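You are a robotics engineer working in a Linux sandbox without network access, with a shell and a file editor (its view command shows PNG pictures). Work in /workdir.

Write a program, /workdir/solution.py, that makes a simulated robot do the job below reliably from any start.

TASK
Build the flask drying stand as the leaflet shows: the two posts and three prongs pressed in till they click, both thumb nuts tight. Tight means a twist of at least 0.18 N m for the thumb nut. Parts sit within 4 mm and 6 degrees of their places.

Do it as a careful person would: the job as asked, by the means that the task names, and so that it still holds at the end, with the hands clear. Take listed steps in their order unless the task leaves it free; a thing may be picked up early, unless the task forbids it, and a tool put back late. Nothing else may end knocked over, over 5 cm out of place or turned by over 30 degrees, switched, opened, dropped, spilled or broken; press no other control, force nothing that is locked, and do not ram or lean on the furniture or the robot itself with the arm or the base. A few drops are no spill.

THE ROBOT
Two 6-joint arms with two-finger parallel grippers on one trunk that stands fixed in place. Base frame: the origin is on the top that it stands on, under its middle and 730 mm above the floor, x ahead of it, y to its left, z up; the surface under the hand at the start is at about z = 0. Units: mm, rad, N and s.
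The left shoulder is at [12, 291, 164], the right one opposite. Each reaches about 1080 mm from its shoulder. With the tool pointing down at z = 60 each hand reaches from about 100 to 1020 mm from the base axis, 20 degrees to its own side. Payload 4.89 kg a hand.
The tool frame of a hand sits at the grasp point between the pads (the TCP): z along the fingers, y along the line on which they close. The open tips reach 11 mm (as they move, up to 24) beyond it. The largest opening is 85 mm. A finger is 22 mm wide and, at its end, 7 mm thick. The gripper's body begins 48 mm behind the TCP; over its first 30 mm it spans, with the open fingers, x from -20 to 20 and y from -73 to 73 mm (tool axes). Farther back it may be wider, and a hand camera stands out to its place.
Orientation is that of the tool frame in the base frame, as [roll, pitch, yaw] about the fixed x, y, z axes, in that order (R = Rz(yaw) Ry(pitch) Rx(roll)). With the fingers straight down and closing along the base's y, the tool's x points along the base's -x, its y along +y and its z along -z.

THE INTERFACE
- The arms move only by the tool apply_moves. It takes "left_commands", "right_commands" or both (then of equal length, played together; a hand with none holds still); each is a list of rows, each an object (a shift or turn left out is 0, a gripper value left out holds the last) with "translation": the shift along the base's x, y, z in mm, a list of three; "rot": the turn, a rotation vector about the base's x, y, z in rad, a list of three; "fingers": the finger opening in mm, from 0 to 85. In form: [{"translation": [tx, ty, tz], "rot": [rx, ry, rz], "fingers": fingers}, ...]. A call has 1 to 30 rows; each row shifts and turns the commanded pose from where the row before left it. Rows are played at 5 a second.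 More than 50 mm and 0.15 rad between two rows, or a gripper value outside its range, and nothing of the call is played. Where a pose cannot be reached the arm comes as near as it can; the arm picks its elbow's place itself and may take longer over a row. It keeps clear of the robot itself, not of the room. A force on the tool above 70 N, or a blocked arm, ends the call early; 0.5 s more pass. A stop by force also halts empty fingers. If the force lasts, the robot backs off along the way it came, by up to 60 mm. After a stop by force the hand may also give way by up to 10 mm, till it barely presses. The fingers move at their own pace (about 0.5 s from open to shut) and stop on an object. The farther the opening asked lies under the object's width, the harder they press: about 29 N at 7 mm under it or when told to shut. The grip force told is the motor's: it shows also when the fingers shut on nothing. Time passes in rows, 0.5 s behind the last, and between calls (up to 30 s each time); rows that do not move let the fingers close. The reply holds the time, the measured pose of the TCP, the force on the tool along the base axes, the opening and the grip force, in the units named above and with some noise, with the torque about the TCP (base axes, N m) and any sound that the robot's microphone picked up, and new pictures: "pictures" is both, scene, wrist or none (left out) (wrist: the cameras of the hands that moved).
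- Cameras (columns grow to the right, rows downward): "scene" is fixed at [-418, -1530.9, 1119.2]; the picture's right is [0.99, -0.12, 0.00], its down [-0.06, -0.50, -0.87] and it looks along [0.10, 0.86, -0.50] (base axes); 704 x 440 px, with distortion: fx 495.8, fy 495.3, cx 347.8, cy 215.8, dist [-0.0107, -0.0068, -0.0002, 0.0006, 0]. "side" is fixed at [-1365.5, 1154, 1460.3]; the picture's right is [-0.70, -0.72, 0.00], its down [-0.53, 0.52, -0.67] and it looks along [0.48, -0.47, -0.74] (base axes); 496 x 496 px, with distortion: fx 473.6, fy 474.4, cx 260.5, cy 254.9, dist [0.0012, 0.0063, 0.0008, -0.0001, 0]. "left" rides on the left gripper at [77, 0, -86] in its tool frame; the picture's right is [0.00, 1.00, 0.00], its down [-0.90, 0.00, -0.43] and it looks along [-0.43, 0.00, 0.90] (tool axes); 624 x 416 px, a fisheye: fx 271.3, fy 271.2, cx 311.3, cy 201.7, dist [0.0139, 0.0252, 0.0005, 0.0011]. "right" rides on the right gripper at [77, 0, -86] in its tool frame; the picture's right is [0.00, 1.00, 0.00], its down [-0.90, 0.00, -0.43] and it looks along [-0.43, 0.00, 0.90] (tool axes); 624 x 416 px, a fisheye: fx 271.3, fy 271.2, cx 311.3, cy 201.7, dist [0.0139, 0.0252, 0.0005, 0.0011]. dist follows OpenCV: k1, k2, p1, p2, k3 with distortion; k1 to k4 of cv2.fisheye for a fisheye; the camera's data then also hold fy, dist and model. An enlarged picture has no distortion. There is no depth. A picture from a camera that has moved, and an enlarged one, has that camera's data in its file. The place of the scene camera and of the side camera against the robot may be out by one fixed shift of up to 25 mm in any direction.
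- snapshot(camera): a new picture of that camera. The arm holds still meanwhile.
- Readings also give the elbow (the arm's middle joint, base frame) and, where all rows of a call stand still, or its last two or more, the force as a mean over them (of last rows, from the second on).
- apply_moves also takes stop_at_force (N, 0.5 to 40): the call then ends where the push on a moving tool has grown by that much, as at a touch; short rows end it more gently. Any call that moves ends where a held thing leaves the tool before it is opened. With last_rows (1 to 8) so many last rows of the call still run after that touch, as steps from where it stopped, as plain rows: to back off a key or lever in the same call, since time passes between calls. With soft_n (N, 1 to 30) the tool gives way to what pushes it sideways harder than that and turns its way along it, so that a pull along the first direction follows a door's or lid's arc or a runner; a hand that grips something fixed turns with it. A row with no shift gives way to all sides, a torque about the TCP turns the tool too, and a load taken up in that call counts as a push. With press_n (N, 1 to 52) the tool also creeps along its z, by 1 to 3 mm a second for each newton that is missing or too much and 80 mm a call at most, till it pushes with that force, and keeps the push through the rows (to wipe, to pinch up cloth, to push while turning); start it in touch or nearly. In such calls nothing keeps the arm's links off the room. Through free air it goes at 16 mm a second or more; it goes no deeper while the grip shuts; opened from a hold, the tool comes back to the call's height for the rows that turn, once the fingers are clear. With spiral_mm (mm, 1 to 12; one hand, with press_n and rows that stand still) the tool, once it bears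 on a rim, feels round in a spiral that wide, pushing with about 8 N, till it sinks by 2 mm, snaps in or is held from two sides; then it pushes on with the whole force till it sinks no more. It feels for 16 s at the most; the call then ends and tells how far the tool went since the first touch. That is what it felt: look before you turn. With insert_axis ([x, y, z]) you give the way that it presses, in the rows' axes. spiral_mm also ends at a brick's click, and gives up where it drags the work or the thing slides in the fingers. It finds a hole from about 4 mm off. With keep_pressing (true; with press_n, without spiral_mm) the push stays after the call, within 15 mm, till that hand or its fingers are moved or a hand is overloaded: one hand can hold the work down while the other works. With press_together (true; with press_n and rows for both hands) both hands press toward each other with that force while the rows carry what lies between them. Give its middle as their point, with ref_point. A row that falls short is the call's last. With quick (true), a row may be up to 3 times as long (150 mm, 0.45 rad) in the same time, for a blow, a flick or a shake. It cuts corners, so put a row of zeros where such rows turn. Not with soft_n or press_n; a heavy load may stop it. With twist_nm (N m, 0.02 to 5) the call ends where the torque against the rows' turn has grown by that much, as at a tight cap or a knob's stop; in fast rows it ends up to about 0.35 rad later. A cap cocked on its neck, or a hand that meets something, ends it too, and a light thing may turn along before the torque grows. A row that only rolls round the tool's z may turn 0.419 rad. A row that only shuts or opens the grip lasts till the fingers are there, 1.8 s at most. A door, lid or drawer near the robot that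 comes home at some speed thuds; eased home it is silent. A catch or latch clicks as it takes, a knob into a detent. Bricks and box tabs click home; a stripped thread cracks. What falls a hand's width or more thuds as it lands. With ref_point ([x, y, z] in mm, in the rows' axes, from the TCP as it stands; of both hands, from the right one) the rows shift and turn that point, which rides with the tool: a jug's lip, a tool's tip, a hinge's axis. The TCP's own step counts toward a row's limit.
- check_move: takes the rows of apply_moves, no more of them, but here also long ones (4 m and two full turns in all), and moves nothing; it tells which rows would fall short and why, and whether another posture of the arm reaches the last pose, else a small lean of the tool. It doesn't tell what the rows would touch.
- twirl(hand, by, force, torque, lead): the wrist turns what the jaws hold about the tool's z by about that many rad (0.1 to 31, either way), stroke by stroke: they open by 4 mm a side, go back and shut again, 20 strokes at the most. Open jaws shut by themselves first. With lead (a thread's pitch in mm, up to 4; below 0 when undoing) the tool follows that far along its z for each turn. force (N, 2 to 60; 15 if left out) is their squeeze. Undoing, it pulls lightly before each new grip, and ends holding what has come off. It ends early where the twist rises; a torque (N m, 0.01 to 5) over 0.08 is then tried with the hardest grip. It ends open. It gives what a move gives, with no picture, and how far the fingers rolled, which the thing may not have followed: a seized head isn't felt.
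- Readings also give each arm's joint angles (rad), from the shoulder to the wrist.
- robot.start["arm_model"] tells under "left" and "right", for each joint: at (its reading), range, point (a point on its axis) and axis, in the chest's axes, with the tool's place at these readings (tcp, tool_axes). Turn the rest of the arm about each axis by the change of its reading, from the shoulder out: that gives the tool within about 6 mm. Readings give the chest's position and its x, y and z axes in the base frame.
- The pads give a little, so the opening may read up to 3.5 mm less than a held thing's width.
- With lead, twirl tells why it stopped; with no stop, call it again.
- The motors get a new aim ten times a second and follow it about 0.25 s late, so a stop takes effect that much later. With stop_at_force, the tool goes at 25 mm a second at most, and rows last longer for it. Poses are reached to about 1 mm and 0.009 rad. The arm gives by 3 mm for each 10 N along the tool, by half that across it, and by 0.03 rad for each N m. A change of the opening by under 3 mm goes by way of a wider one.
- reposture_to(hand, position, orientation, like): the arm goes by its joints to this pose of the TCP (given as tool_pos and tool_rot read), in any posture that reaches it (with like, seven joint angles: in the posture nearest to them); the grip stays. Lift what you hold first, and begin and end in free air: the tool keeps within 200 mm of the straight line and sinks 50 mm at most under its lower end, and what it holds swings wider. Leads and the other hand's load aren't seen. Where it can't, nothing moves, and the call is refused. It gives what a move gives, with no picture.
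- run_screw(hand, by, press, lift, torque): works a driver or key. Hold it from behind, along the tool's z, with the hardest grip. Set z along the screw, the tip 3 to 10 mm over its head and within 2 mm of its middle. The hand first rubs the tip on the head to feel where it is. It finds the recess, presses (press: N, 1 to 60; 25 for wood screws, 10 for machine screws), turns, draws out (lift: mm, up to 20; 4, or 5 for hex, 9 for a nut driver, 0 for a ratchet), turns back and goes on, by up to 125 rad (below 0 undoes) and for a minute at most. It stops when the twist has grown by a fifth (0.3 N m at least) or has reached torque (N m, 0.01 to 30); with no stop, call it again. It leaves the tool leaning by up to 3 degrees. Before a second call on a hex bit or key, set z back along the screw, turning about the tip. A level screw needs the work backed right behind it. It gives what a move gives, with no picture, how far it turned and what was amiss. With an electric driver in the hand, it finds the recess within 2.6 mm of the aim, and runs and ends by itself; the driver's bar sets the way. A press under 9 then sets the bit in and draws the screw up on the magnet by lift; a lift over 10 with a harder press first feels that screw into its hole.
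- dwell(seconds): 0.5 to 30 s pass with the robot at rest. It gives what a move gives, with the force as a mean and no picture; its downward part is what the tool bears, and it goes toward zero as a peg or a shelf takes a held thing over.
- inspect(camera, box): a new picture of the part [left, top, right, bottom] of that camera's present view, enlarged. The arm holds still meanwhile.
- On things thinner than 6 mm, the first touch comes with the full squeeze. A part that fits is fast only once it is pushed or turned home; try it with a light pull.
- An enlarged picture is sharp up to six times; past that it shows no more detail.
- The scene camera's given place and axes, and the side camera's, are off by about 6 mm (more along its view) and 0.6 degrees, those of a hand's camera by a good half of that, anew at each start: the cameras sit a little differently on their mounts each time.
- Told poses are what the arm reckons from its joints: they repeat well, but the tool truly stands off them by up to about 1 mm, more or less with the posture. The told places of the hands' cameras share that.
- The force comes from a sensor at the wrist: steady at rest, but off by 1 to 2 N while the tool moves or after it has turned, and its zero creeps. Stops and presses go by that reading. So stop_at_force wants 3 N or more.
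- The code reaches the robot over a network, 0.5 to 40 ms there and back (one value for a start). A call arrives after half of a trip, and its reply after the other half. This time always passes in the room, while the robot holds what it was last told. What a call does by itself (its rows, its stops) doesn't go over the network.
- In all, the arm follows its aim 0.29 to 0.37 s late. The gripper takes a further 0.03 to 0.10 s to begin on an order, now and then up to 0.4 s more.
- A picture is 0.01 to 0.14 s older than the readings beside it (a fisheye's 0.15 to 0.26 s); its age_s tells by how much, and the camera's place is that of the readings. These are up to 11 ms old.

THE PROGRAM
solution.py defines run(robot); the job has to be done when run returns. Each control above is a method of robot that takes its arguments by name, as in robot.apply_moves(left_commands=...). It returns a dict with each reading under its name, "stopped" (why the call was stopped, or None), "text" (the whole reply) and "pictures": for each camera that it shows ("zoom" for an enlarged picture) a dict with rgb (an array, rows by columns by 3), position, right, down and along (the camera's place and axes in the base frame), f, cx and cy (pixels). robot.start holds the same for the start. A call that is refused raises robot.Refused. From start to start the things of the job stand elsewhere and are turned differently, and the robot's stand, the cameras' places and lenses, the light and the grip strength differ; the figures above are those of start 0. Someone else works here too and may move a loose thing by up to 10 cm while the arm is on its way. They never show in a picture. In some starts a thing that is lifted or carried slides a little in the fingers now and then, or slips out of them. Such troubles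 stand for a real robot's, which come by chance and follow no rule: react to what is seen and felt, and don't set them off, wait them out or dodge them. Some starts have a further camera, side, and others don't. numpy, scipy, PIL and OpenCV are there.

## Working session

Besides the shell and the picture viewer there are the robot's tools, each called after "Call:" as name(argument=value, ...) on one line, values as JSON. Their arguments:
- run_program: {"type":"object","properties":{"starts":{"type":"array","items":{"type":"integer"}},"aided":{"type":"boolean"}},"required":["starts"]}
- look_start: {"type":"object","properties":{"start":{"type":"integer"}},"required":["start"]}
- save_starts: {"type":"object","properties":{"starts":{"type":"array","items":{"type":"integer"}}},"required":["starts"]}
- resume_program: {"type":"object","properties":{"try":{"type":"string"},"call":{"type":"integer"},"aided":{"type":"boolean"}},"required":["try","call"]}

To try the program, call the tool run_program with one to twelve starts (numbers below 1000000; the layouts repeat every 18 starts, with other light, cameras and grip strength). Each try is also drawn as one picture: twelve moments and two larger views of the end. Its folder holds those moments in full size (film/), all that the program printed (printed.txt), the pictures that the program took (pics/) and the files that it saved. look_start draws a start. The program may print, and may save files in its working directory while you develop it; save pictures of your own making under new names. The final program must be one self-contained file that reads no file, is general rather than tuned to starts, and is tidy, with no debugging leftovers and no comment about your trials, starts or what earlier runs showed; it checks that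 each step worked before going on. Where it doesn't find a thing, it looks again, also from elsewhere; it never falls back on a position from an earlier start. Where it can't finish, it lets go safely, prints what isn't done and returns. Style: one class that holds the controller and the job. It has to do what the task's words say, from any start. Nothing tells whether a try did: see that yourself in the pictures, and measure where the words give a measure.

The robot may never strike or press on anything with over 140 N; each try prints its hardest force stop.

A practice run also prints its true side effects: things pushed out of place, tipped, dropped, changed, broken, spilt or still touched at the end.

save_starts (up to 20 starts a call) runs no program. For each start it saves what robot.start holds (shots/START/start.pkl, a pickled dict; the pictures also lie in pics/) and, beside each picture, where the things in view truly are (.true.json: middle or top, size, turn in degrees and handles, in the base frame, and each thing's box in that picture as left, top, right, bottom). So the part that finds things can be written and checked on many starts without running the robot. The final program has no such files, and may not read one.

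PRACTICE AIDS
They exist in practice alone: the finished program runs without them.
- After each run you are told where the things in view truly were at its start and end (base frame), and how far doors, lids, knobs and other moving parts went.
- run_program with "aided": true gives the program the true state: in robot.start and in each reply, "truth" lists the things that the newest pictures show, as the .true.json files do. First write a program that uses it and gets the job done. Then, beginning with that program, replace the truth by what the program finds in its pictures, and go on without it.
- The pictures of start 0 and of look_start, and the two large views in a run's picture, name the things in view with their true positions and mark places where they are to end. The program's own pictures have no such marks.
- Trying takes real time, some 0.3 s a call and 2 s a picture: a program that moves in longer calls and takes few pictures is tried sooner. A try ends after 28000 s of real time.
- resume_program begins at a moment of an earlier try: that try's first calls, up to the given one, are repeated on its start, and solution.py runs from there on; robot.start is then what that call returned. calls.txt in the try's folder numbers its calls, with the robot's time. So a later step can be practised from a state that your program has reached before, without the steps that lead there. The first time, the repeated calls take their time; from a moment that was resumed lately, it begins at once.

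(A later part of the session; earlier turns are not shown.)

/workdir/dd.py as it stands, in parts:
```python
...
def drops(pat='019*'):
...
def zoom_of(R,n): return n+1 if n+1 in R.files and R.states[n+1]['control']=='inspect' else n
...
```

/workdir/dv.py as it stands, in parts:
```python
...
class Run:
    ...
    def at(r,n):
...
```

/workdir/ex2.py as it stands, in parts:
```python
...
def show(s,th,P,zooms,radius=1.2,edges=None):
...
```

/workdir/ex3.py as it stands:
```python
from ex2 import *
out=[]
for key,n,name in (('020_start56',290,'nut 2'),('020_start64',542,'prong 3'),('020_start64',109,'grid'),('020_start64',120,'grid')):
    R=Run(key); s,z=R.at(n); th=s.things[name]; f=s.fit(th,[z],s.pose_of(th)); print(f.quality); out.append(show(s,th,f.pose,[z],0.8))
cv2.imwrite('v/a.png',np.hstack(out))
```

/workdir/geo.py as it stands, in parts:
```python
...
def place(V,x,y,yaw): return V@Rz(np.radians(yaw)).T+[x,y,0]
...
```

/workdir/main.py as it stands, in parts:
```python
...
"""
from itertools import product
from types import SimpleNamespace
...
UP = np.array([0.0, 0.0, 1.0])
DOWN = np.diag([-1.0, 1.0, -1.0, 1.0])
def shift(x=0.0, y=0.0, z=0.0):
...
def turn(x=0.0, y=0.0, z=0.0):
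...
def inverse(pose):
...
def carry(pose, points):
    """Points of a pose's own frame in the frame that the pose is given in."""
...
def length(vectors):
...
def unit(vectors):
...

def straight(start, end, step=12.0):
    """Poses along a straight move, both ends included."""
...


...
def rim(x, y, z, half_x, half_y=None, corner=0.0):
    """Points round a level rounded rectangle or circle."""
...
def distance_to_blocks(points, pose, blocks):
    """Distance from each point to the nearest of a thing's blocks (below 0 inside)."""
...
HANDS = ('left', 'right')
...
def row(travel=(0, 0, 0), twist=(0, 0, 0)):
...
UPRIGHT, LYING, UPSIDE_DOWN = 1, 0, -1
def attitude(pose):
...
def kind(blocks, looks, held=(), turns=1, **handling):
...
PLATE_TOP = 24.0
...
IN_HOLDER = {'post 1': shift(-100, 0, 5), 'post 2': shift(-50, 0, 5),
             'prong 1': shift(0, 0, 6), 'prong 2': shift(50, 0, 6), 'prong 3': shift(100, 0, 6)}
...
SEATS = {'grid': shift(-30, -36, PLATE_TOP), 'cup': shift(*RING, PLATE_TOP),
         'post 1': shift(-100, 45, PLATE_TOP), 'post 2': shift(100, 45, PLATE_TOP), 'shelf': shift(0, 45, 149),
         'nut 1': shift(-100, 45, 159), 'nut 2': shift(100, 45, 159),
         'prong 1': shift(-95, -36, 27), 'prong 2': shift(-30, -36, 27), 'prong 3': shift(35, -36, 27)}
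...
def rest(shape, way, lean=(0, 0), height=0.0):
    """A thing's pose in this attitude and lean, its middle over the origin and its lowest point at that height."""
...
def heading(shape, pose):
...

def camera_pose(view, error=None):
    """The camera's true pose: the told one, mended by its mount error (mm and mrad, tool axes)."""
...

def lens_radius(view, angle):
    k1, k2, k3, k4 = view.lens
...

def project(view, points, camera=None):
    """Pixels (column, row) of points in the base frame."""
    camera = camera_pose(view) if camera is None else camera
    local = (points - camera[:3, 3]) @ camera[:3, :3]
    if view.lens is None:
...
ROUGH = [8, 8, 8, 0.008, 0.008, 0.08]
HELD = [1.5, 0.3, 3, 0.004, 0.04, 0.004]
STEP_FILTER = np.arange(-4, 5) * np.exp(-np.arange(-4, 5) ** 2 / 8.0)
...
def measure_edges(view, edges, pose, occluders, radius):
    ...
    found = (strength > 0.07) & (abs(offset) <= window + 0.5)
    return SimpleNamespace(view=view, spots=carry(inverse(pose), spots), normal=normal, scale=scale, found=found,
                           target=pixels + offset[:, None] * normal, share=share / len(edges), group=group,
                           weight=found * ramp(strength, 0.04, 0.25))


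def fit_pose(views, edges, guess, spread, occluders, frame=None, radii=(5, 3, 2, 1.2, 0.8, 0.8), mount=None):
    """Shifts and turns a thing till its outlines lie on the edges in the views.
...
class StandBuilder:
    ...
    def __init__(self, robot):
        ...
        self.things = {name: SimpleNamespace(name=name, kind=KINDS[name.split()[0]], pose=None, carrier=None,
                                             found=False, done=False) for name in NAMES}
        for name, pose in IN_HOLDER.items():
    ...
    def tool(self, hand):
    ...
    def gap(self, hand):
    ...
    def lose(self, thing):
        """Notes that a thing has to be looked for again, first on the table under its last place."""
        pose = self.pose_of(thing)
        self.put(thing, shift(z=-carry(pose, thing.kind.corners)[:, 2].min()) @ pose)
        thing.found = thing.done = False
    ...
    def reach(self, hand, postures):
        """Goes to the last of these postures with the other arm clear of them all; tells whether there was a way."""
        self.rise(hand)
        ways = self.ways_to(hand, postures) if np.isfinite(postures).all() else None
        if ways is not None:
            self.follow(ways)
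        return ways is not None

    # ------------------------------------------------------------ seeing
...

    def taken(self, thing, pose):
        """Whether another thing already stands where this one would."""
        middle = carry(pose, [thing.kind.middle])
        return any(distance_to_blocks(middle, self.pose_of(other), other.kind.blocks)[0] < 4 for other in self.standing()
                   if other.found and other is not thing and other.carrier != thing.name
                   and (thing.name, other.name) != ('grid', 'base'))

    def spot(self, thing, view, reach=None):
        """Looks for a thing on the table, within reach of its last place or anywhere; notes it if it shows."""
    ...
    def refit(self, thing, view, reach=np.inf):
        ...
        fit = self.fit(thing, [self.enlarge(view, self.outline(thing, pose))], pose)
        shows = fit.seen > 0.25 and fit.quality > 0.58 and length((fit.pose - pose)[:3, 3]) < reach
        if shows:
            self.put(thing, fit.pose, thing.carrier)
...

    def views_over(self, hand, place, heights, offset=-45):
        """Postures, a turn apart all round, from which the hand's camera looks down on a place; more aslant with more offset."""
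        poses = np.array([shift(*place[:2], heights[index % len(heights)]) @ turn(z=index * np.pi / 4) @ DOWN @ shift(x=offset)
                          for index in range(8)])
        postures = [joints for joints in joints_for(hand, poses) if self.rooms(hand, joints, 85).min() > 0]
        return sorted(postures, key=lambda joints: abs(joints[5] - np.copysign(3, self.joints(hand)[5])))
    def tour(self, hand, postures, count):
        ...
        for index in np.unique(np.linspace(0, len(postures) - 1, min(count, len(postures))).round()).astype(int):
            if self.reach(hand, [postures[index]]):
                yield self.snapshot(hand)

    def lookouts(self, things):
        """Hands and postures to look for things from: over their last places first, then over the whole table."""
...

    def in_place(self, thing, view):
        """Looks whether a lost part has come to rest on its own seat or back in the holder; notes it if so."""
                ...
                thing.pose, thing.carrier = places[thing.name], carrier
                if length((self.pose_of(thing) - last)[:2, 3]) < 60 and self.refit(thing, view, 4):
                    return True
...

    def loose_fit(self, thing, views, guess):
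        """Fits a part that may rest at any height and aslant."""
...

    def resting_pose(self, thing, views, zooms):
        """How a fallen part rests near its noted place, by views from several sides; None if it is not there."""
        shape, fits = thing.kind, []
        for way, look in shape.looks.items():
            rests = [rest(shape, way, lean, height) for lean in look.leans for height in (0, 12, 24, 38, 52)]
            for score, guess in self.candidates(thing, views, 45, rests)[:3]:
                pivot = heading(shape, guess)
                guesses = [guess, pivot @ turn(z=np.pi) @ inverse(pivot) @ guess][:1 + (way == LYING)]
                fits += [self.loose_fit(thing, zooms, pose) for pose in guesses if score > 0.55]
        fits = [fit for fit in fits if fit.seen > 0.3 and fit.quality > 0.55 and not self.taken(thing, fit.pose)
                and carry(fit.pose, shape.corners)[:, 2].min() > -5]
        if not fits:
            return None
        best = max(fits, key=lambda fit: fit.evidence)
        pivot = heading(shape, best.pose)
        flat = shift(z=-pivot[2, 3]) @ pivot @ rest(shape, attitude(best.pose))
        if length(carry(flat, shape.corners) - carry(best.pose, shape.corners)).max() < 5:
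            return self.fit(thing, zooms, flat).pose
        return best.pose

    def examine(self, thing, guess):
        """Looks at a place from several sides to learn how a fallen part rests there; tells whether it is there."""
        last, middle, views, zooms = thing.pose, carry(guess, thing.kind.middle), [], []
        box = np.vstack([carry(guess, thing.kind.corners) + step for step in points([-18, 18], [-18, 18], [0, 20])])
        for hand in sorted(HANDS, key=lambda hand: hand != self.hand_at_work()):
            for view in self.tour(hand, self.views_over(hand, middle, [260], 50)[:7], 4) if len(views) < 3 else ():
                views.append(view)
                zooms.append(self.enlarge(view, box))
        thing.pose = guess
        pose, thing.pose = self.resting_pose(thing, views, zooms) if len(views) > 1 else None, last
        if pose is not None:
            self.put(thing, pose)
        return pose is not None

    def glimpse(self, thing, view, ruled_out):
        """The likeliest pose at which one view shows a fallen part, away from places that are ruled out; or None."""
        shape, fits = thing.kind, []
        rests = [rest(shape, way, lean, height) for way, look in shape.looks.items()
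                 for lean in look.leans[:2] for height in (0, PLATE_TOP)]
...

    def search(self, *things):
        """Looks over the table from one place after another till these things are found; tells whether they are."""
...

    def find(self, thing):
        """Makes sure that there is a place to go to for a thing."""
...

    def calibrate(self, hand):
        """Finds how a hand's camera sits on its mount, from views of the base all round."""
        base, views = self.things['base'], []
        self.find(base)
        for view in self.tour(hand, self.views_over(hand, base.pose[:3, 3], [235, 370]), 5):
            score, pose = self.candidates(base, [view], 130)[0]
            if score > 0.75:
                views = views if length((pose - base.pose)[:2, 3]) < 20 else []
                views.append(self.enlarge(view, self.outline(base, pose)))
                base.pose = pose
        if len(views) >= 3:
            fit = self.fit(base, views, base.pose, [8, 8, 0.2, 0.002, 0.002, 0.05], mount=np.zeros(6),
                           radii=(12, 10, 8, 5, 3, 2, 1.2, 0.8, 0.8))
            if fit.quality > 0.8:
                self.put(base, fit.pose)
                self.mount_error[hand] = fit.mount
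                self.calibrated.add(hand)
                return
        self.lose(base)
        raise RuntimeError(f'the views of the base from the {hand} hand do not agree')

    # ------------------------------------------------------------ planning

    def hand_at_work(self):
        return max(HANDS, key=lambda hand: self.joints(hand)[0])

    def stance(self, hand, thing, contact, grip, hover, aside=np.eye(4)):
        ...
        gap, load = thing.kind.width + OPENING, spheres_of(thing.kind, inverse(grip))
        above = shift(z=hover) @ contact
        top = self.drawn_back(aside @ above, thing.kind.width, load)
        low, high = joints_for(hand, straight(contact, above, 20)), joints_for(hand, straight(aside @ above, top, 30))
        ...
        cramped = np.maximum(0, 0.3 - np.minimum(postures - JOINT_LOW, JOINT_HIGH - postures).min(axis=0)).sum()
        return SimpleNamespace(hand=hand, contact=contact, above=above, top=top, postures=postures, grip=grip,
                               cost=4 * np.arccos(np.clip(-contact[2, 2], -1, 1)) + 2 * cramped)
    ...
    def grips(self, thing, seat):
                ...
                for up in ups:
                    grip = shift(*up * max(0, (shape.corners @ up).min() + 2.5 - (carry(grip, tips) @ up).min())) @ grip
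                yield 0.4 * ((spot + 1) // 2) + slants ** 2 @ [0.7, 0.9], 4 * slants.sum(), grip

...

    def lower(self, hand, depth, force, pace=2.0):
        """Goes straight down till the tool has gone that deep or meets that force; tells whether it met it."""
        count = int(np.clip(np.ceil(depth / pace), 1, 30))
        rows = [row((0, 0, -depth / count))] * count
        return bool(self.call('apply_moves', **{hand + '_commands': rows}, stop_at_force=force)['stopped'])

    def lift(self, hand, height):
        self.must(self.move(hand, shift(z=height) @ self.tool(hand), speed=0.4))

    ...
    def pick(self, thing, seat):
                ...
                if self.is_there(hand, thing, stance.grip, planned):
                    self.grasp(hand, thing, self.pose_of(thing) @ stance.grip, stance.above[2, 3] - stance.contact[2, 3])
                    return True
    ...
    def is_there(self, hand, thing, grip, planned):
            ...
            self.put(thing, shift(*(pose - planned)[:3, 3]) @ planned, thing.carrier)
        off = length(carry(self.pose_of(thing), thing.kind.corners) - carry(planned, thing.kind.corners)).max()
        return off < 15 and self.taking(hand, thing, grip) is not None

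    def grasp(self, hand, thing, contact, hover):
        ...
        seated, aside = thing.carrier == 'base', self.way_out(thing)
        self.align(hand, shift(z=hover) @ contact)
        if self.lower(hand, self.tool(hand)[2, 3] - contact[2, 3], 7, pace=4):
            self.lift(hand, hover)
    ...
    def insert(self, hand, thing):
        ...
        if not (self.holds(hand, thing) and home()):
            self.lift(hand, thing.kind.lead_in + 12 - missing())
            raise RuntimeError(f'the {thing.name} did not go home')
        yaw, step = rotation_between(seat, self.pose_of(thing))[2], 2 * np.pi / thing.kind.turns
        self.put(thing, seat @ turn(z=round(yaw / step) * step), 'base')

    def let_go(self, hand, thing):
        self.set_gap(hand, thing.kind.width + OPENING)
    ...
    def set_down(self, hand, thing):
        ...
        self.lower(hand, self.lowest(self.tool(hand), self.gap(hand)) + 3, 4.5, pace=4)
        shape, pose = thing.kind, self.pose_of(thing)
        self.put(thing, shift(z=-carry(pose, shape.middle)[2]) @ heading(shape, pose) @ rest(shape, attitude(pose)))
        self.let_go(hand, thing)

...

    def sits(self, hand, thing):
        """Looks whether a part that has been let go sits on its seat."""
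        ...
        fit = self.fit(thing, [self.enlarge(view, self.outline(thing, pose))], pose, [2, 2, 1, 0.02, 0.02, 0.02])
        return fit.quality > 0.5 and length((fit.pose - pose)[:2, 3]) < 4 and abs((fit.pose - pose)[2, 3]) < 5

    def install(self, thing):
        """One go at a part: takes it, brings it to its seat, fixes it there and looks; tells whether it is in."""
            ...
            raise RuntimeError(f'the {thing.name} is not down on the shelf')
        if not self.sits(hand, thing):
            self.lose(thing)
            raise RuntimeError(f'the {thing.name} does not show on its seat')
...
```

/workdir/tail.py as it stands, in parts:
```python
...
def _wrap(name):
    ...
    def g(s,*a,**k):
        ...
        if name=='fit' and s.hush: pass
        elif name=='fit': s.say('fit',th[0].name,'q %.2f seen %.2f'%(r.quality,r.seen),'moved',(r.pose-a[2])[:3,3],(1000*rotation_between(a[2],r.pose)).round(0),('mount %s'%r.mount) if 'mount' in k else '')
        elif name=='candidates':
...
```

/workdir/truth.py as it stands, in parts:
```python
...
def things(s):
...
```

View /workdir/v/a.png

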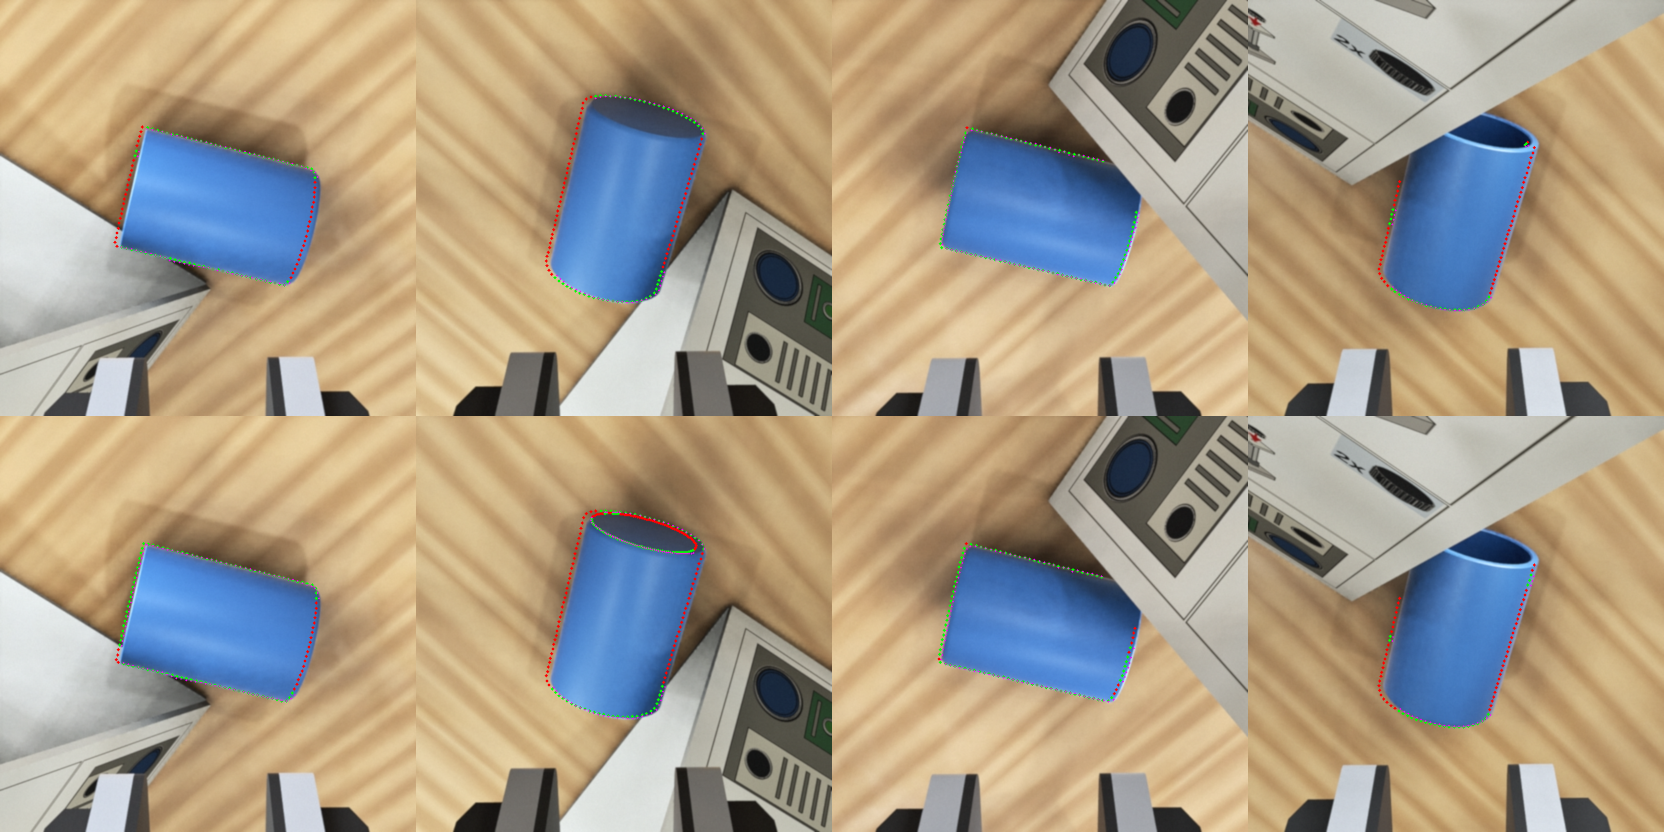

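```bash
cd /workdir && sed -i "s/109,'grid'/108,'grid'/; s/,('020_start64',120,'grid')//" ex3.py && python3 ex3.py
```

```text
0.5499999999999999
0.49166666666666675
0.9957446808510643
```

View /workdir/v/a.png

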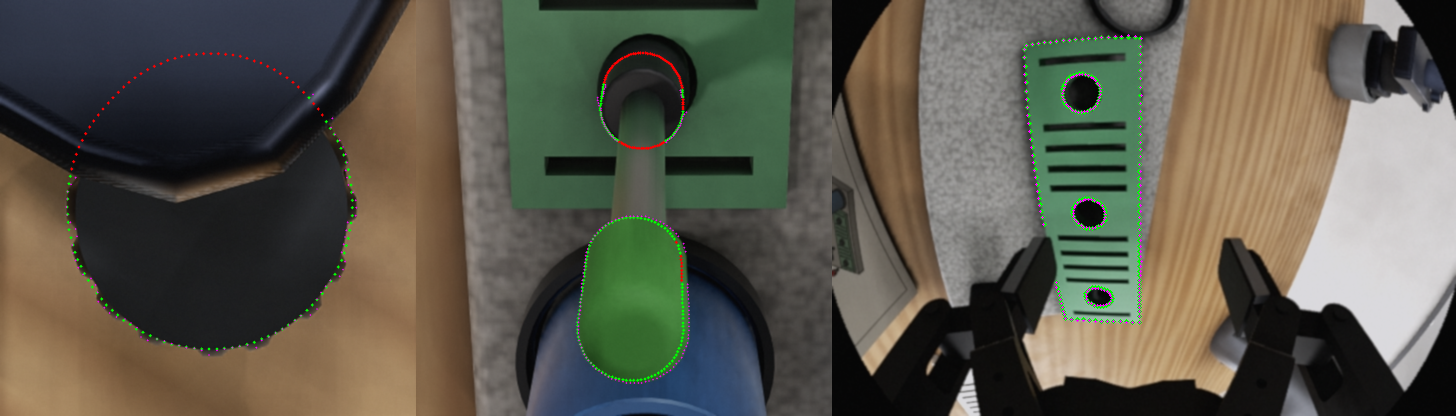

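```bash
cd /workdir && cat > ed.py <<'E'
def sub(f,a,b):
    f='/workdir/'+f; s=open(f).read(); assert s.count(a)==1,(f,a,s.count(a)); open(f,'w').write(s.replace(a,b))
def between(f,a,b,new):
    f='/workdir/'+f; s=open(f).read(); assert s.count(a)==1,(f,a,s.count(a)); i=s.index(a); j=s.index(b,i) if b else len(s); open(f,'w').write(s[:i]+new+s[j:])
A,B,V,C,D,E_,F,G=['src/'+n+'.py' for n in 'a_geom b_parts b_vision c_motion d_see e_find f_plan g_job'.split()]
E
python3 - <<'E'
from ed import *
between(V,"def camera_pose(view","def lens_radius",'''def camera_pose(view):
    """The camera's true pose: the told one, mended by its mount error (mm and mrad, tool axes)."""
    axes = view.tool[:3, :3]
    pose = turn(*(axes @ view.error[3:] / 1000)) @ view.told
    pose[:3, 3] = view.told[:3, 3] + axes @ view.error[:3]
    return pose


''')
sub(V,"def project(view, points, camera=None):","def project(view, points):")
sub(V,"    camera = camera_pose(view) if camera is None else camera\n","    camera = camera_pose(view)\n")
sub(V,"SimpleNamespace(view=view, spots=","SimpleNamespace(spots=")
sub(V,", group=group,\n                           weight=",",\n                           weight=")
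between(V,"def fit_pose(",None,'''def fit_pose(views, edges, guess, spread, occluders, frame, radii=(5, 3, 2, 1.2, 0.8, 0.8), mount=False):
    """Shifts and turns a thing till its outlines lie on the edges in the views.

    spread: how far it may be from the guess along and about the axes of frame (mm, rad).
    mount: whether the camera's mount error is fitted too. Of several views, each may be out by a little besides.
    """
    within, count = inverse(frame) @ guess, len(views)
    errors = np.vstack([np.tile(np.diag(MOUNT), count)[:6 * mount], np.kron(np.eye(count), 0.7 * np.eye(2, 6))[:2 * count * (count > 1)]])
    state = np.zeros(6 + len(errors))

    def scene_at(state):
        change = state[:6] * spread
        mended = [SimpleNamespace(**dict(vars(view), error=view.error + error))
                  for view, error in zip(views, (state[6:] @ errors).reshape(count, 6))]
        return frame @ shift(*change[:3]) @ turn(*change[3:]) @ within, mended

    def misses(state):
        pose, mended = scene_at(state)
        return np.concatenate([((project(view, carry(pose, one.spots)) - one.target) * one.normal).sum(axis=1) / one.scale
                               for view, one in zip(mended, measured) if one])

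    for radius in radii:
        pose, mended = scene_at(state)
        measured = [measure_edges(view, edges, pose, occluders, radius) for view in mended]
        if not any(measured):
            return SimpleNamespace(pose=guess, quality=0.0, seen=0.0, evidence=0.0, strain=0.0)
        scale, weight, share, found = (np.concatenate([getattr(one, key) for one in measured if one])
                                       for key in ('scale', 'weight', 'share', 'found'))
        noise = 0.1 + 0.3 / scale
        for _ in range(3):
            miss = misses(state)
            slopes = np.stack([misses(state + 1e-3 * step) - miss for step in np.eye(len(state))], axis=1) / 1e-3
            trust = weight * np.sqrt(share * len(edges)) / noise ** 2 / (1 + (miss / np.maximum(noise, radius / 4)) ** 2) ** 2
            knowledge = (slopes.T * trust) @ slopes + np.eye(len(state))
            state = state - np.linalg.solve(knowledge, (slopes.T * trust) @ miss + state)
    good, strain = found & (abs(misses(state)) < 0.25 + 2 * noise), (state[6 + 6 * mount:] ** 2).sum() / count
    return SimpleNamespace(pose=scene_at(state)[0], quality=share @ good / share.sum(), seen=share.sum() / count,
                           evidence=share @ (good - 0.4) * len(edges) / count - 0.02 * strain, strain=strain,
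                           mount=views[0].error + state[6:12] * MOUNT if mount else None)
''')
sub(V,"HELD = [","MOUNT = [8, 8, 12, 10, 10, 10]\nHELD = [")
sub(A,"def straight(start",'''def approach(tool):
    """The steepest way up from a tool pose that does not lead across the pads."""
    return unit(UP - tool[2, 1] * tool[:3, 1])


def straight(start''')
sub(F,"        above = shift(z=hover) @ contact\n","        above = shift(*hover * approach(contact)) @ contact\n")
sub(F,"contact=contact, above=above,","contact=contact, hover=hover, above=above,")
sub(F,"""                    grip = shift(*up * max(0, (shape.corners @ up).min() + 2.5 - (carry(grip, tips) @ up).min())) @ grip
""","""                    way = up - (up @ grip[:3, 1]) * grip[:3, 1]
                    missing = (shape.corners @ up).min() + 2.5 - (carry(grip, tips) @ up).min()
                    grip = shift(*way * max(0, missing) / (way @ up)) @ grip
""")
sub(G,'''    def lower(self, hand, depth, force, pace=2.0):
        """Goes straight down till''','''    def lower(self, hand, depth, force, pace=2.0, up=UP):
        """Goes down till''')
sub(G,"rows = [row((0, 0, -depth / count))] * count","rows = [row(-up * depth / count)] * count")
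sub(G,'''    def lift(self, hand, height):
        self.must(self.move(hand, shift(z=height) @ self.tool(hand), speed=0.4))''','''    def lift(self, hand, height):
        self.must(self.move(hand, shift(*height * approach(self.tool(hand))) @ self.tool(hand), speed=0.4))''')
sub(G,"stance.grip, stance.above[2, 3] - stance.contact[2, 3])","stance.grip, stance.hover)")
sub(G,'''        self.align(hand, shift(z=hover) @ contact)
        if self.lower(hand, self.tool(hand)[2, 3] - contact[2, 3], 7, pace=4):''','''        up = approach(contact)
        self.align(hand, shift(*hover * up) @ contact)
        if self.lower(hand, (self.tool(hand) - contact)[:3, 3] @ up, 7, 4, up):''')
sub(G,"return fit.quality > 0.5 and length","return fit.quality > 0.38 and length")
between(E_,"    def taken(self","    def spot(self",'''    def taken(self, thing, pose):
        """Whether another thing already stands where this one would."""
        core = carry(pose, [thing.kind.middle, *getattr(thing.kind, 'spots', [])[:1]])
        return any(distance_to_blocks(core, self.pose_of(other), other.kind.blocks).min() < 2.5 for other in self.standing()
                   if other.found and other is not thing and other.carrier != thing.name
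                   and (thing.name, other.name) != ('grid', 'base'))

''')
sub(E_,'''        shows = fit.seen > 0.25 and fit.quality > 0.58 and length((fit.pose - pose)[:3, 3]) < reach
''','''        moved = length((fit.pose - pose)[:3, 3])
        shows = fit.seen > 0.25 and fit.quality > (0.45 if moved < 2 else 0.58) and moved < reach
''')
sub(E_,'''    def views_over(self, hand, place, heights, offset=-45):
        """Postures, a turn apart all round, from which the hand's camera looks down on a place; more aslant with more offset."""
        poses = np.array([shift(*place[:2], heights[index % len(heights)]) @ turn(z=index * np.pi / 4) @ DOWN @ shift(x=offset)
                          for index in range(8)])
''','''    def views_over(self, hand, place, heights, offsets=(-45,)):
        """Postures all round from which the hand's camera looks down on a place; more aslant with more offset."""
        poses = np.array([shift(*place[:2], height) @ turn(z=index * np.pi / 4) @ DOWN @ shift(x=offset)
                          for index, height, offset in zip(range(8), cycle(heights), cycle(offsets))])
''')
sub(A,"from itertools import product","from itertools import cycle, product")
sub(E_,'''            if self.reach(hand, [postures[index]]):
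                yield''','''            if self.reach(hand, [postures[index]]):
                if self.gap(hand) < 80 and not self.held_by(hand):
                    self.set_gap(hand, 85)
                yield''')
sub(E_,'''                if length((self.pose_of(thing) - last)[:2, 3]) < 60 and self.refit(thing, view, 4):''','''                pose = self.pose_of(thing)
                if length((pose - last)[:2, 3]) < 60 and (carrier == 'base' or not self.taken(thing, pose)) and self.refit(thing, view, 4):''')
between(E_,"    def resting_pose(self","    def glimpse(self",'''    def resting_pose(self, thing, views, zooms):
        """How a fallen part rests near its noted place, by views from several sides; None if it is not there."""
        shape, fits = thing.kind, []
        for way, look in shape.looks.items():
            rests, guesses = [rest(shape, way, lean, height) for lean in look.leans for height in (0, 12, 24, 38, 52)], []
            for score, guess in self.candidates(thing, views, 45, rests):
                if score > 0.55 and len(guesses) < 4 and not self.taken(thing, guess) and all(
                        apart(shape, guess, other) > 8 for other in guesses):
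                    guesses.append(guess)
            if way == LYING:
                guesses += [heading(shape, guess) @ turn(z=np.pi) @ inverse(heading(shape, guess)) @ guess for guess in guesses]
            fits += [self.loose_fit(thing, zooms, guess) for guess in guesses]
        fits = [fit for fit in fits if fit.seen > 0.25 and fit.quality > 0.5 and fit.strain < 15
                and not self.taken(thing, fit.pose) and carry(fit.pose, shape.corners)[:, 2].min() > -6]
        if not fits:
            return None
        best = max(fits, key=lambda fit: fit.evidence).pose
        for level in (0, PLATE_TOP):
            if apart(shape, laid_flat(shape, best, level), best) < 4.5:
                return self.fit(thing, zooms, laid_flat(shape, best, level)).pose
        return best

    def examine(self, thing, guess):
        """Looks at a place from several sides to learn how a fallen part rests there; tells whether it is there."""
        last, middle, views, zooms = thing.pose, carry(guess, thing.kind.middle), [], []
        box = rim(*middle[:2], 15, length(thing.kind.corners - thing.kind.middle).max() + 25)
        box = np.vstack([box, carry(guess, thing.kind.corners) + 20 * UP])
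        for hand in sorted(HANDS, key=lambda hand: hand != self.hand_at_work()):
            for view in self.tour(hand, self.views_over(hand, middle, [260], [50])[:7], 4) if len(views) < 3 else ():
                views.append(view)
                zooms.append(self.enlarge(view, box))
        thing.pose = guess
        pose, thing.pose = self.resting_pose(thing, views, zooms) if len(views) > 1 else None, last
        if pose is not None:
            self.put(thing, pose)
        return pose is not None

''')
between(E_,"    def search(self","    def find(self",'''    def upset_pegs(self, view):
        """The pegs near the hand that no longer stand straight in the holder, noted as lost."""
        pegs = [peg for peg in self.riders(self.things['holder']) if self.things['holder'].found
                and length((self.pose_of(peg) - view.tool)[:2, 3]) < 170 and self.share_in_sight(peg, view) > 0.7]
        pegs = [peg for peg in pegs if not self.refit(peg, view, 4)]
        for peg in pegs:
            self.lose(peg)
        return pegs

    def search(self, *things):
        """Looks over the table from one place after another till these things are found; tells whether they are."""
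        wanted, ruled_out = [thing for thing in things if not thing.found], []
        for hand, joints in self.lookouts(list(wanted)):
            if all(thing.found for thing in wanted):
                break
            if self.reach(hand, [joints]):
                view = self.snapshot(hand)
                if any(thing.name in IN_HOLDER for thing in wanted):
                    wanted += self.upset_pegs(view)
                for thing in (thing for thing in wanted if not thing.found):
                    if thing.pose is None or thing.name not in SEATS:
                        self.spot(thing, view)
                    elif not self.in_place(thing, view):
                        guess = self.glimpse(thing, view, ruled_out)
                        if guess is not None and not self.examine(thing, guess):
                            ruled_out.append(carry(guess, thing.kind.middle))
                        if guess is not None:
                            break
        return all(thing.found for thing in things)

''')
between(E_,"    def calibrate(self",None,'''    def calibrate(self, hand):
        """Finds how a hand's camera sits on its mount, from views of the base all round."""
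        base, views, places = self.things['base'], [], []
        self.find(base)
        for view in self.tour(hand, self.views_over(hand, base.pose[:3, 3], [235, 370], [-45, 45, -75]), 6):
            score, pose = self.candidates(base, [view], 130)[0]
            if score > 0.75:
                base.pose = pose
                views.append(self.enlarge(view, self.outline(base, pose)))
                places.extend(pose[:2, 3])
        if len(views) >= 3:
            system = np.vstack([np.c_[np.eye(2), -view.tool[:2, :2]] for view in views])
            base.pose[:2, 3], offset = np.linalg.lstsq(system, places, rcond=None)[0].reshape(2, 2)
            for view in views:
                view.error = view.error + np.r_[offset, 0, 0, 0, 0]
            fit = self.fit(base, views, base.pose, [8, 8, 0.2, 0.002, 0.002, 0.05], mount=True,
                           radii=(8, 8, 5, 3, 2, 1.2, 0.8, 0.8))
            if fit.quality > 0.8 and fit.strain < 4:
                self.put(base, fit.pose)
                self.mount_error[hand] = fit.mount
                self.calibrated.add(hand)
                return
        self.lose(base)
        raise RuntimeError(f'the views of the base from the {hand} hand do not agree')
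''')
s=open(B).read()+'''

def laid_flat(shape, pose, level=0.0):
    """The nearest pose in which a thing rests squarely on a surface at this height."""
    return shift(z=level - carry(pose, shape.middle)[2]) @ heading(shape, pose) @ rest(shape, attitude(pose))


def apart(shape, pose, other):
    """How far a thing's corners are apart between two poses, at the most."""
    return length(carry(pose, shape.corners) - carry(other, shape.corners)).max()
'''
open(B,'w').write(s)
sub(G,'''        shape, pose = thing.kind, self.pose_of(thing)
        self.put(thing, shift(z=-carry(pose, shape.middle)[2]) @ heading(shape, pose) @ rest(shape, attitude(pose)))
''','''        self.put(thing, laid_flat(thing.kind, self.pose_of(thing)))
''')
sub(G,'''        off = length(carry(self.pose_of(thing), thing.kind.corners) - carry(planned, thing.kind.corners)).max()
        return off < 15 and''','''        return apart(thing.kind, self.pose_of(thing), planned) < 15 and''')
sub('tail.py',"('mount %s'%r.mount) if 'mount' in k else ''","('mount %s strain %.1f'%(r.mount,r.strain)) if 'mount' in k else ''")
E
cat > cal.py <<'E'
from ex import *
for st in range(54,66):
    R=Run('020_start%d'%st); L=open(R.dir+'/log.txt').read()
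    for blk in re.findall(r'> calibrate \w+\n(.*?mount.*?)\n',L,re.S)[:2]:
        ns=[int(x) for x in re.findall(r'#(\d+) snapshot',blk)][-5:]
        s=R.at(ns[0])[0]; it=iter(ns); cur=[0]
        def tour(h,p,c):
            for n in ns: cur[0]=n; yield R.at(n)[1]
        s.tour=tour; s.enlarge=lambda v,sp:(R.at(cur[0]+1)[1] if R.states.get(cur[0]+1,{}).get('control')=='inspect' else v); s.find=lambda t:None
        ff=s.fit
        def fit(*a,**k):
            f=ff(*a,**k); print(st,'q%.2f st%.1f'%(f.quality,f.strain),f.mount.round(1),'| old',re.search(r'mount (.*)',blk).group(1)); return f
        s.fit=fit
        try: s.calibrate(R.states[ns[0]]['args']['camera'])
        except RuntimeError as e: print(e)
E
python3 cal.py; python3 ex.py 020_start65 cup 540 -448 120 123 126 129 | tail -14
```

```text
54 q0.95 st0.1 [ 3.4  1.2 -1.2  3.6 -6.3  0.6] | old [ 2.99  1.17 -1.33  3.02 -4.93  3.83]
54 q0.96 st0.0 [ 0.9 -1.5  2.5 -6.8  0.9  0.5] | old [ 0.8  -1.2   2.5  -5.87  1.38  0.95]
55 q0.95 st0.1 [-6.1 -1.8  0.1 -0.2 -6.9  0.2] | old [-7.    3.21 -0.55 10.44  1.77  0.93]
55 q0.97 st0.0 [-6.2 -1.9 -0.1 -0.1 -6.6 -0.4] | old [-4.84  5.49 -0.59 18.81 -2.16 -1.01]
56 q0.95 st0.0 [ 0.2 -2.6 -9.9 -3.8  1.6  0.3] | old [-0.38 -2.6  -9.97 -3.82  3.46  0.93]
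56 q0.95 st0.0 [-4.6 -0.2  6.8 -5.  -4.2  0.3] | old [-4.63 -0.01  6.79 -4.32 -4.18  0.7 ]
57 q0.93 st0.1 [ 1.3  2.4 -2.  -1.4 -4.   0.5] | old [ 1.16  2.32 -2.16 -1.96 -3.49  3.14]
57 q0.95 st0.0 [ 1.1  1.8  4.   1.2  1.5 -0.1] | old [ 1.65  1.61  4.04  0.46 -0.26  0.15]
58 q0.93 st0.1 [-0.9 -1.9  0.6 -3.6 -2.1  0.3] | old [-0.98 -2.71  0.56 -5.73 -1.74 -4.04]
58 q0.96 st0.0 [ 4.6  1.7 -4.9  1.9  4.4  0.3] | old [ 4.01  1.84 -4.94  1.97  5.91  3.6 ]
59 q0.95 st0.0 [-2.6  2.1  2.3 -2.7 -5.3  0.1] | old [-3.11  2.49  2.28 -1.64 -3.87  1.79]
59 q0.94 st0.0 [ 0.3  1.6  4.  -0.6 -0.4  0.1] | old [0.02 2.29 3.93 1.39 0.38 1.45]
60 q0.96 st0.1 [-0.6 -1.  -2.5  1.8 -6.9  0.5] | old [-1.62 -1.02 -2.77  1.77 -3.47 -0.7 ]
60 q0.96 st0.0 [-0.9  1.1 -2.4  0.2 -0.4 -0.5] | old [-1.23  1.02 -2.4  -0.31  0.73  3.25]
61 q0.97 st0.0 [  6.6  -2.6 -11.4   1.1   5.3   0.3] | old [  6.23  -3.16 -11.5   -0.64   6.32  -0.59]
61 q0.95 st0.0 [ 1.5  1.  -2.6 -4.4  3.3 -0. ] | old [ 1.29  1.42 -2.71 -3.92  3.78  7.25]
62 q0.94 st0.1 [ 0.3 -2.2  0.  -2.2 -7.3  0.3] | old [ 1.12 -1.96  0.02 -1.75 -9.87  1.7 ]
62 q0.94 st0.0 [ 2.2 -0.2 -0.9  0.8 -3.9  0.2] | old [ 1.71 -0.04 -1.09  1.04 -2.35  1.27]
63 q0.96 st0.1 [ 0.8 -2.3 -0.3 -3.4 -3.5 -0.1] | old [ 0.13 -2.39 -0.51 -4.13 -1.69  5.16]
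63 q0.95 st0.0 [-2.9  1.2  3.6 -6.5 -1.4 -0.4] | old [-2.87  1.53  3.65 -5.31 -1.55 -1.1 ]
64 q0.95 st0.0 [-5.6  3.3  6.9  5.7 -3.1 -0. ] | old [-4.94  3.26  6.89  5.69 -5.04 -2.26]
64 q0.96 st0.0 [ 1.2  1.3 -5.2  1.1 -5.1  0.2] | old [ 1.1   1.35 -5.29  1.42 -4.88 -0.94]
65 q0.95 st0.2 [ 0.3  2.  -1.2  5.6 -1.9 -0.2] | old [-0.21  2.88 -1.3   8.36 -0.3  -1.96]
65 q0.94 st0.1 [ -2.6   1.4   0.7   4.3 -10.8   0.2] | old [-3.03  2.23  0.59  6.97 -9.49  0.15]
guess [ 538. -449.   24.] t90 [0.9 0.5] -> [ 538.3 -449.1   24.5] t90 q0.92 s0.44 e0.41 
guess [ 536. -450.   35.] t110 [-0.8 -0.5] -> [ 538.5 -449.    24.6] t90 q0.81 s0.57 e0.42 
guess [ 536. -450.   35.] t70 [0.8 0.5] -> [ 538.4 -449.    24.6] t90 q0.91 s0.44 e0.40 
guess [ 538. -449.   36.] t90 [0.9 0.5] -> [ 538.3 -449.1   24.6] t90 q0.92 s0.44 e0.40 
guess [ 538. -449.   24.] t90 [-0.9 -0.5] -> [ 538.4 -449.    24.6] t90 q0.81 s0.57 e0.42 
guess [ 536. -450.   35.] t110 [0.8 0.5] -> [ 538.3 -449.1   24.5] t90 q0.92 s0.44 e0.41 
guess [ 536. -450.   35.] t70 [-0.8 -0.5] -> [ 538.4 -449.    24.6] t90 q0.81 s0.57 e0.41 
guess [ 538. -449.   36.] t90 [-0.9 -0.5] -> [ 538.4 -449.    24.6] t90 q0.81 s0.57 e0.42 
guess [ 535. -458.   35.] t180 [0. 0.] -> [ 531.7 -456.8   27. ] t180 q0.08 s0.94 e-0.30 
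guess [ 530. -471.   35.] t180 [0. 0.] -> [ 533.4 -464.5   21.1] t180 q0.06 s0.96 e-0.33 
guess [ 535. -460.   47.] t180 [0. 0.] -> [ 533.5 -458.8   50.9] t180 q0.06 s0.95 e-0.32 
guess [ 556. -457.   35.] t180 [0. 0.] -> [ 555.8 -459.1   34.4] t180 q0.07 s0.90 e-0.30 
(array([ 538.36, -449.08,   24.23]), np.float64(90.05626802571099))
[([537.0, -449.0, 24.0], 90)]
```

```bash
cd /workdir && python3 - <<'E'
from ed import *
sub(V,"(good - 0.4)","(good - 0.62)")
between(E_,"    def in_place(self","    def loose_fit(self",'''    def sits(self, thing, view):
        """Whether a part shows just where it is thought to be; of the shiny pegs, less of the outline ever shows."""
        pose = self.pose_of(thing)
        fit = self.fit(thing, [self.enlarge(view, self.outline(thing, pose))], pose, [2, 2, 1, 0.02, 0.02, 0.02])
        return fit.quality > (0.38 if thing.name in IN_HOLDER else 0.7) and length((fit.pose - pose)[:2, 3]) < 4

    def in_place(self, thing, view):
        """Looks whether a lost part has come to rest on its own seat or back in the holder; notes it if so."""
        last = thing.pose
        for carrier, places in (('base', SEATS), ('holder', IN_HOLDER)):
            if thing.name in places and self.things[carrier].found:
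                thing.pose, thing.carrier = places[thing.name], carrier
                pose = self.pose_of(thing)
                thing.found = (length((pose - last)[:2, 3]) < 60 and (carrier == 'base' or not self.taken(thing, pose))
                               and self.sits(thing, view))
                if thing.found:
                    return True
        thing.pose, thing.carrier = last, None
        return False

''')
between(G,"    def sits(self","    def install(self","")
sub(G,'''        if not self.sits(hand, thing):
''','''        self.rise(hand)
        view = self.snapshot(hand)
        if self.share_in_sight(base, view) > 0.3:
            self.refit(base, view)
        if not self.sits(thing, view):
''')
sub(G,'''            self.lift(hand, thing.kind.lead_in + 12 - missing())
''','''            self.lift(hand, thing.kind.lead_in + 12 - missing())
            thing.misfits += 1
            if thing.misfits % 2 == 0 and self.holds(hand, thing):
                self.shift_aside(thing)
                self.lose(thing)
''')
sub(C,"found=False, done=False)","found=False, done=False, misfits=0)")
E
python3 ex.py 020_start65 cup 540 -448 120 123 126 129 | grep -E "t90 q|^\(|^\["|cut -c1-100; (python3 d5.py post,prong,cup,nut > d5a.txt 2>&1); grep -c . d5a.txt; grep -E "BAD|NO" d5a.txt
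```

```text
guess [ 538. -449.   24.] t90 [0.9 0.5] -> [ 538.3 -449.1   24.5] t90 q0.92 s0.44 e0.21 
guess [ 536. -450.   35.] t110 [-0.8 -0.5] -> [ 538.5 -449.    24.6] t90 q0.81 s0.57 e0.17 
guess [ 536. -450.   35.] t70 [0.8 0.5] -> [ 538.4 -449.    24.6] t90 q0.91 s0.44 e0.21 
guess [ 538. -449.   36.] t90 [0.9 0.5] -> [ 538.3 -449.1   24.6] t90 q0.92 s0.44 e0.21 
guess [ 538. -449.   24.] t90 [-0.9 -0.5] -> [ 538.4 -449.    24.6] t90 q0.81 s0.57 e0.17 
guess [ 536. -450.   35.] t110 [0.8 0.5] -> [ 538.3 -449.1   24.5] t90 q0.92 s0.44 e0.21 
guess [ 536. -450.   35.] t70 [-0.8 -0.5] -> [ 538.4 -449.    24.6] t90 q0.81 s0.57 e0.16 
guess [ 538. -449.   36.] t90 [-0.9 -0.5] -> [ 538.4 -449.    24.6] t90 q0.81 s0.57 e0.17 
(array([ 538.3 , -449.12,   24.19]), np.float64(89.99074919122651))
[([537.0, -449.0, 24.0], 90)]
63
36 prong 3 true t0 z70 | glimpse 94 96 93 3.4s NOT SEEN
36 post 2 true t0 z78 | glimpse 19 19 5 3.8s | d [-11.5  49.1   3. ] t2 2.2s BAD
36 prong 2 true t101 z19 | glimpse 212 89 92 3.6s NOT SEEN
36 nut 2 true t90 z14 | glimpse 5 4 1 1.2s | d [0.9 0.6 7.1] t90 3.2s BAD
36 prong 1 true t91 z7 | glimpse 26 25 409 3.4s NO POSE
37 nut 1 true t180 z9 | glimpse 4 1 3 1.2s | d [0.9 0.1 0.3] t0 3.3s BAD
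37 post 1 true t0 z78 | glimpse 16 16 24 3.8s | d [ 0.2 -0.1  4.2] t0 2.3s BAD
37 prong 3 true t0 z70 | glimpse 96 94 93 3.4s NOT SEEN
37 nut 2 true t0 z9 | glimpse 2 5 4 1.1s | d [ 0.9 -0.5  5. ] t0 3.1s BAD
39 nut 1 true t0 z9 | glimpse 1 2 2 1.1s | d [0.1 1.4 4.5] t0 3.5s BAD
39 post 1 true t102 z18 | glimpse 27 239 104 3.7s NO POSE
39 prong 3 true t0 z70 | glimpse 7 6 6 3.3s | d [0.2 0.1 3.5] t0 1.9s BAD
39 nut 2 true t180 z9 | glimpse 1 2 3 1.2s | d [0.3 0.6 0.4] t0 3.1s BAD
39 prong 1 true t0 z70 | glimpse 8 19 7 3.4s | d [1.1 0.6 3.8] t0 1.8s BAD
40 prong 3 true t0 z70 | glimpse 6 8 46 3.5s | d [ 0.6 -1.   3.7] t0 1.8s BAD
40 prong 1 true t0 z70 | glimpse 10 20 6 3.4s NO POSE
41 cup true t90 z24 | glimpse 38 1 11 2.4s | d [-0.8  0.3  3.1] t92 3.9s BAD
41 nut 1 true t90 z14 | glimpse 189 5 183 1.1s NO POSE
41 post 1 true t4 z78 | glimpse 177 20 19 3.8s | d [-10.5   0.    3.3] t8 3.5s BAD
41 prong 3 true t0 z70 | glimpse 94 94 7 3.6s | d [0.2 0.8 3.5] t0 1.9s BAD
41 nut 2 true t0 z9 | glimpse 2 5 3 1.1s | d [-0.6 -0.3  4.8] t0 3.1s BAD
41 prong 1 true t91 z31 | glimpse 73 71 72 3.5s NOT SEEN
42 nut 1 true t180 z33 | glimpse 2 3 1 1.2s | d [ 0.3 -0.3  5.9] t180 3.2s BAD
42 post 1 true t90 z7 | glimpse 265 4 93 3.6s | d [-0.5 -0.1  7.2] t89 3.6s BAD
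42 prong 3 true t0 z70 | glimpse 97 94 47 3.5s NOT SEEN
42 post 2 true t0 z78 | glimpse 19 20 19 3.7s | d [-11.7  -1.    4.4] t13 3.4s BAD
42 prong 2 true t18 z74 | glimpse 17 73 78 3.3s | d [-0.3 -0.2  3.1] t17 1.7s BAD
42 nut 2 true t180 z9 | glimpse 5 3 5 1.1s | d [-0.6 -0.9  0.3] t0 3.1s BAD
43 nut 1 true t180 z9 | glimpse 5 7 4 1.1s | d [ 1.2 -0.4  0.3] t0 3.4s BAD
43 post 1 true t0 z97 | glimpse 116 281 101 3.9s NOT SEEN
43 prong 3 true t0 z70 | glimpse 6 6 96 3.4s | d [0.8 0.4 3.6] t0 1.8s BAD
43 post 2 true t0 z78 | glimpse 22 22 19 3.8s | d [10.2  0.6  3.5] t11 2.1s BAD
45 nut 1 true t180 z9 | glimpse 5 4 4 1.1s | d [ 0.9 -0.5  0.5] t0 3.3s BAD
45 post 2 true t102 z17 | glimpse 2 195 59 3.5s | d [47.1 50.1 64.8] t19 3.1s BAD
45 prong 1 true t0 z70 | glimpse 19 19 18 3.3s | d [-0.3  1.1  3.8] t0 1.7s BAD
```

```bash
cd /workdir && cat > ex4.py <<'E'
from ex2 import *
from dd import drops,zoom_of
out=[]
for R,x in drops():
    tr=x['truth']
    if x['name'][:3]=='nut' and x['near'] and (tr['tilt']>170 or len(out)==3) and len(out)<5:
        s,z=R.at(zoom_of(R,x['near'][0])); th=s.things[x['name']]; P=shift(*tr['centre'][:2],tr['centre'][2]-9)@rest(th.kind,round(np.cos(np.radians(tr['tilt']))))
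        f=s.fit(th,[z],P); print(tr['tilt'],f.quality,f.seen)
        raw=np.clip(z.image*260,0,255).astype(np.uint8)[:,:,::-1]; raw=cv2.resize(raw,(416,416))
        out.append(np.vstack([raw,show(s,th,f.pose,[z],0.8)])[np.r_[100:316,516:732],100:316])
cv2.imwrite('v/a.png',cv2.resize(np.hstack(out),None,fx=1.5,fy=1.5))
E
python3 ex4.py
```

```text
180 0.8416666666666668 1.0
180 0.7431972789115648 1.0
180 0.7768867924528302 1.0
180 0.68125 1.0
180 0.7900510204081633 1.0
```

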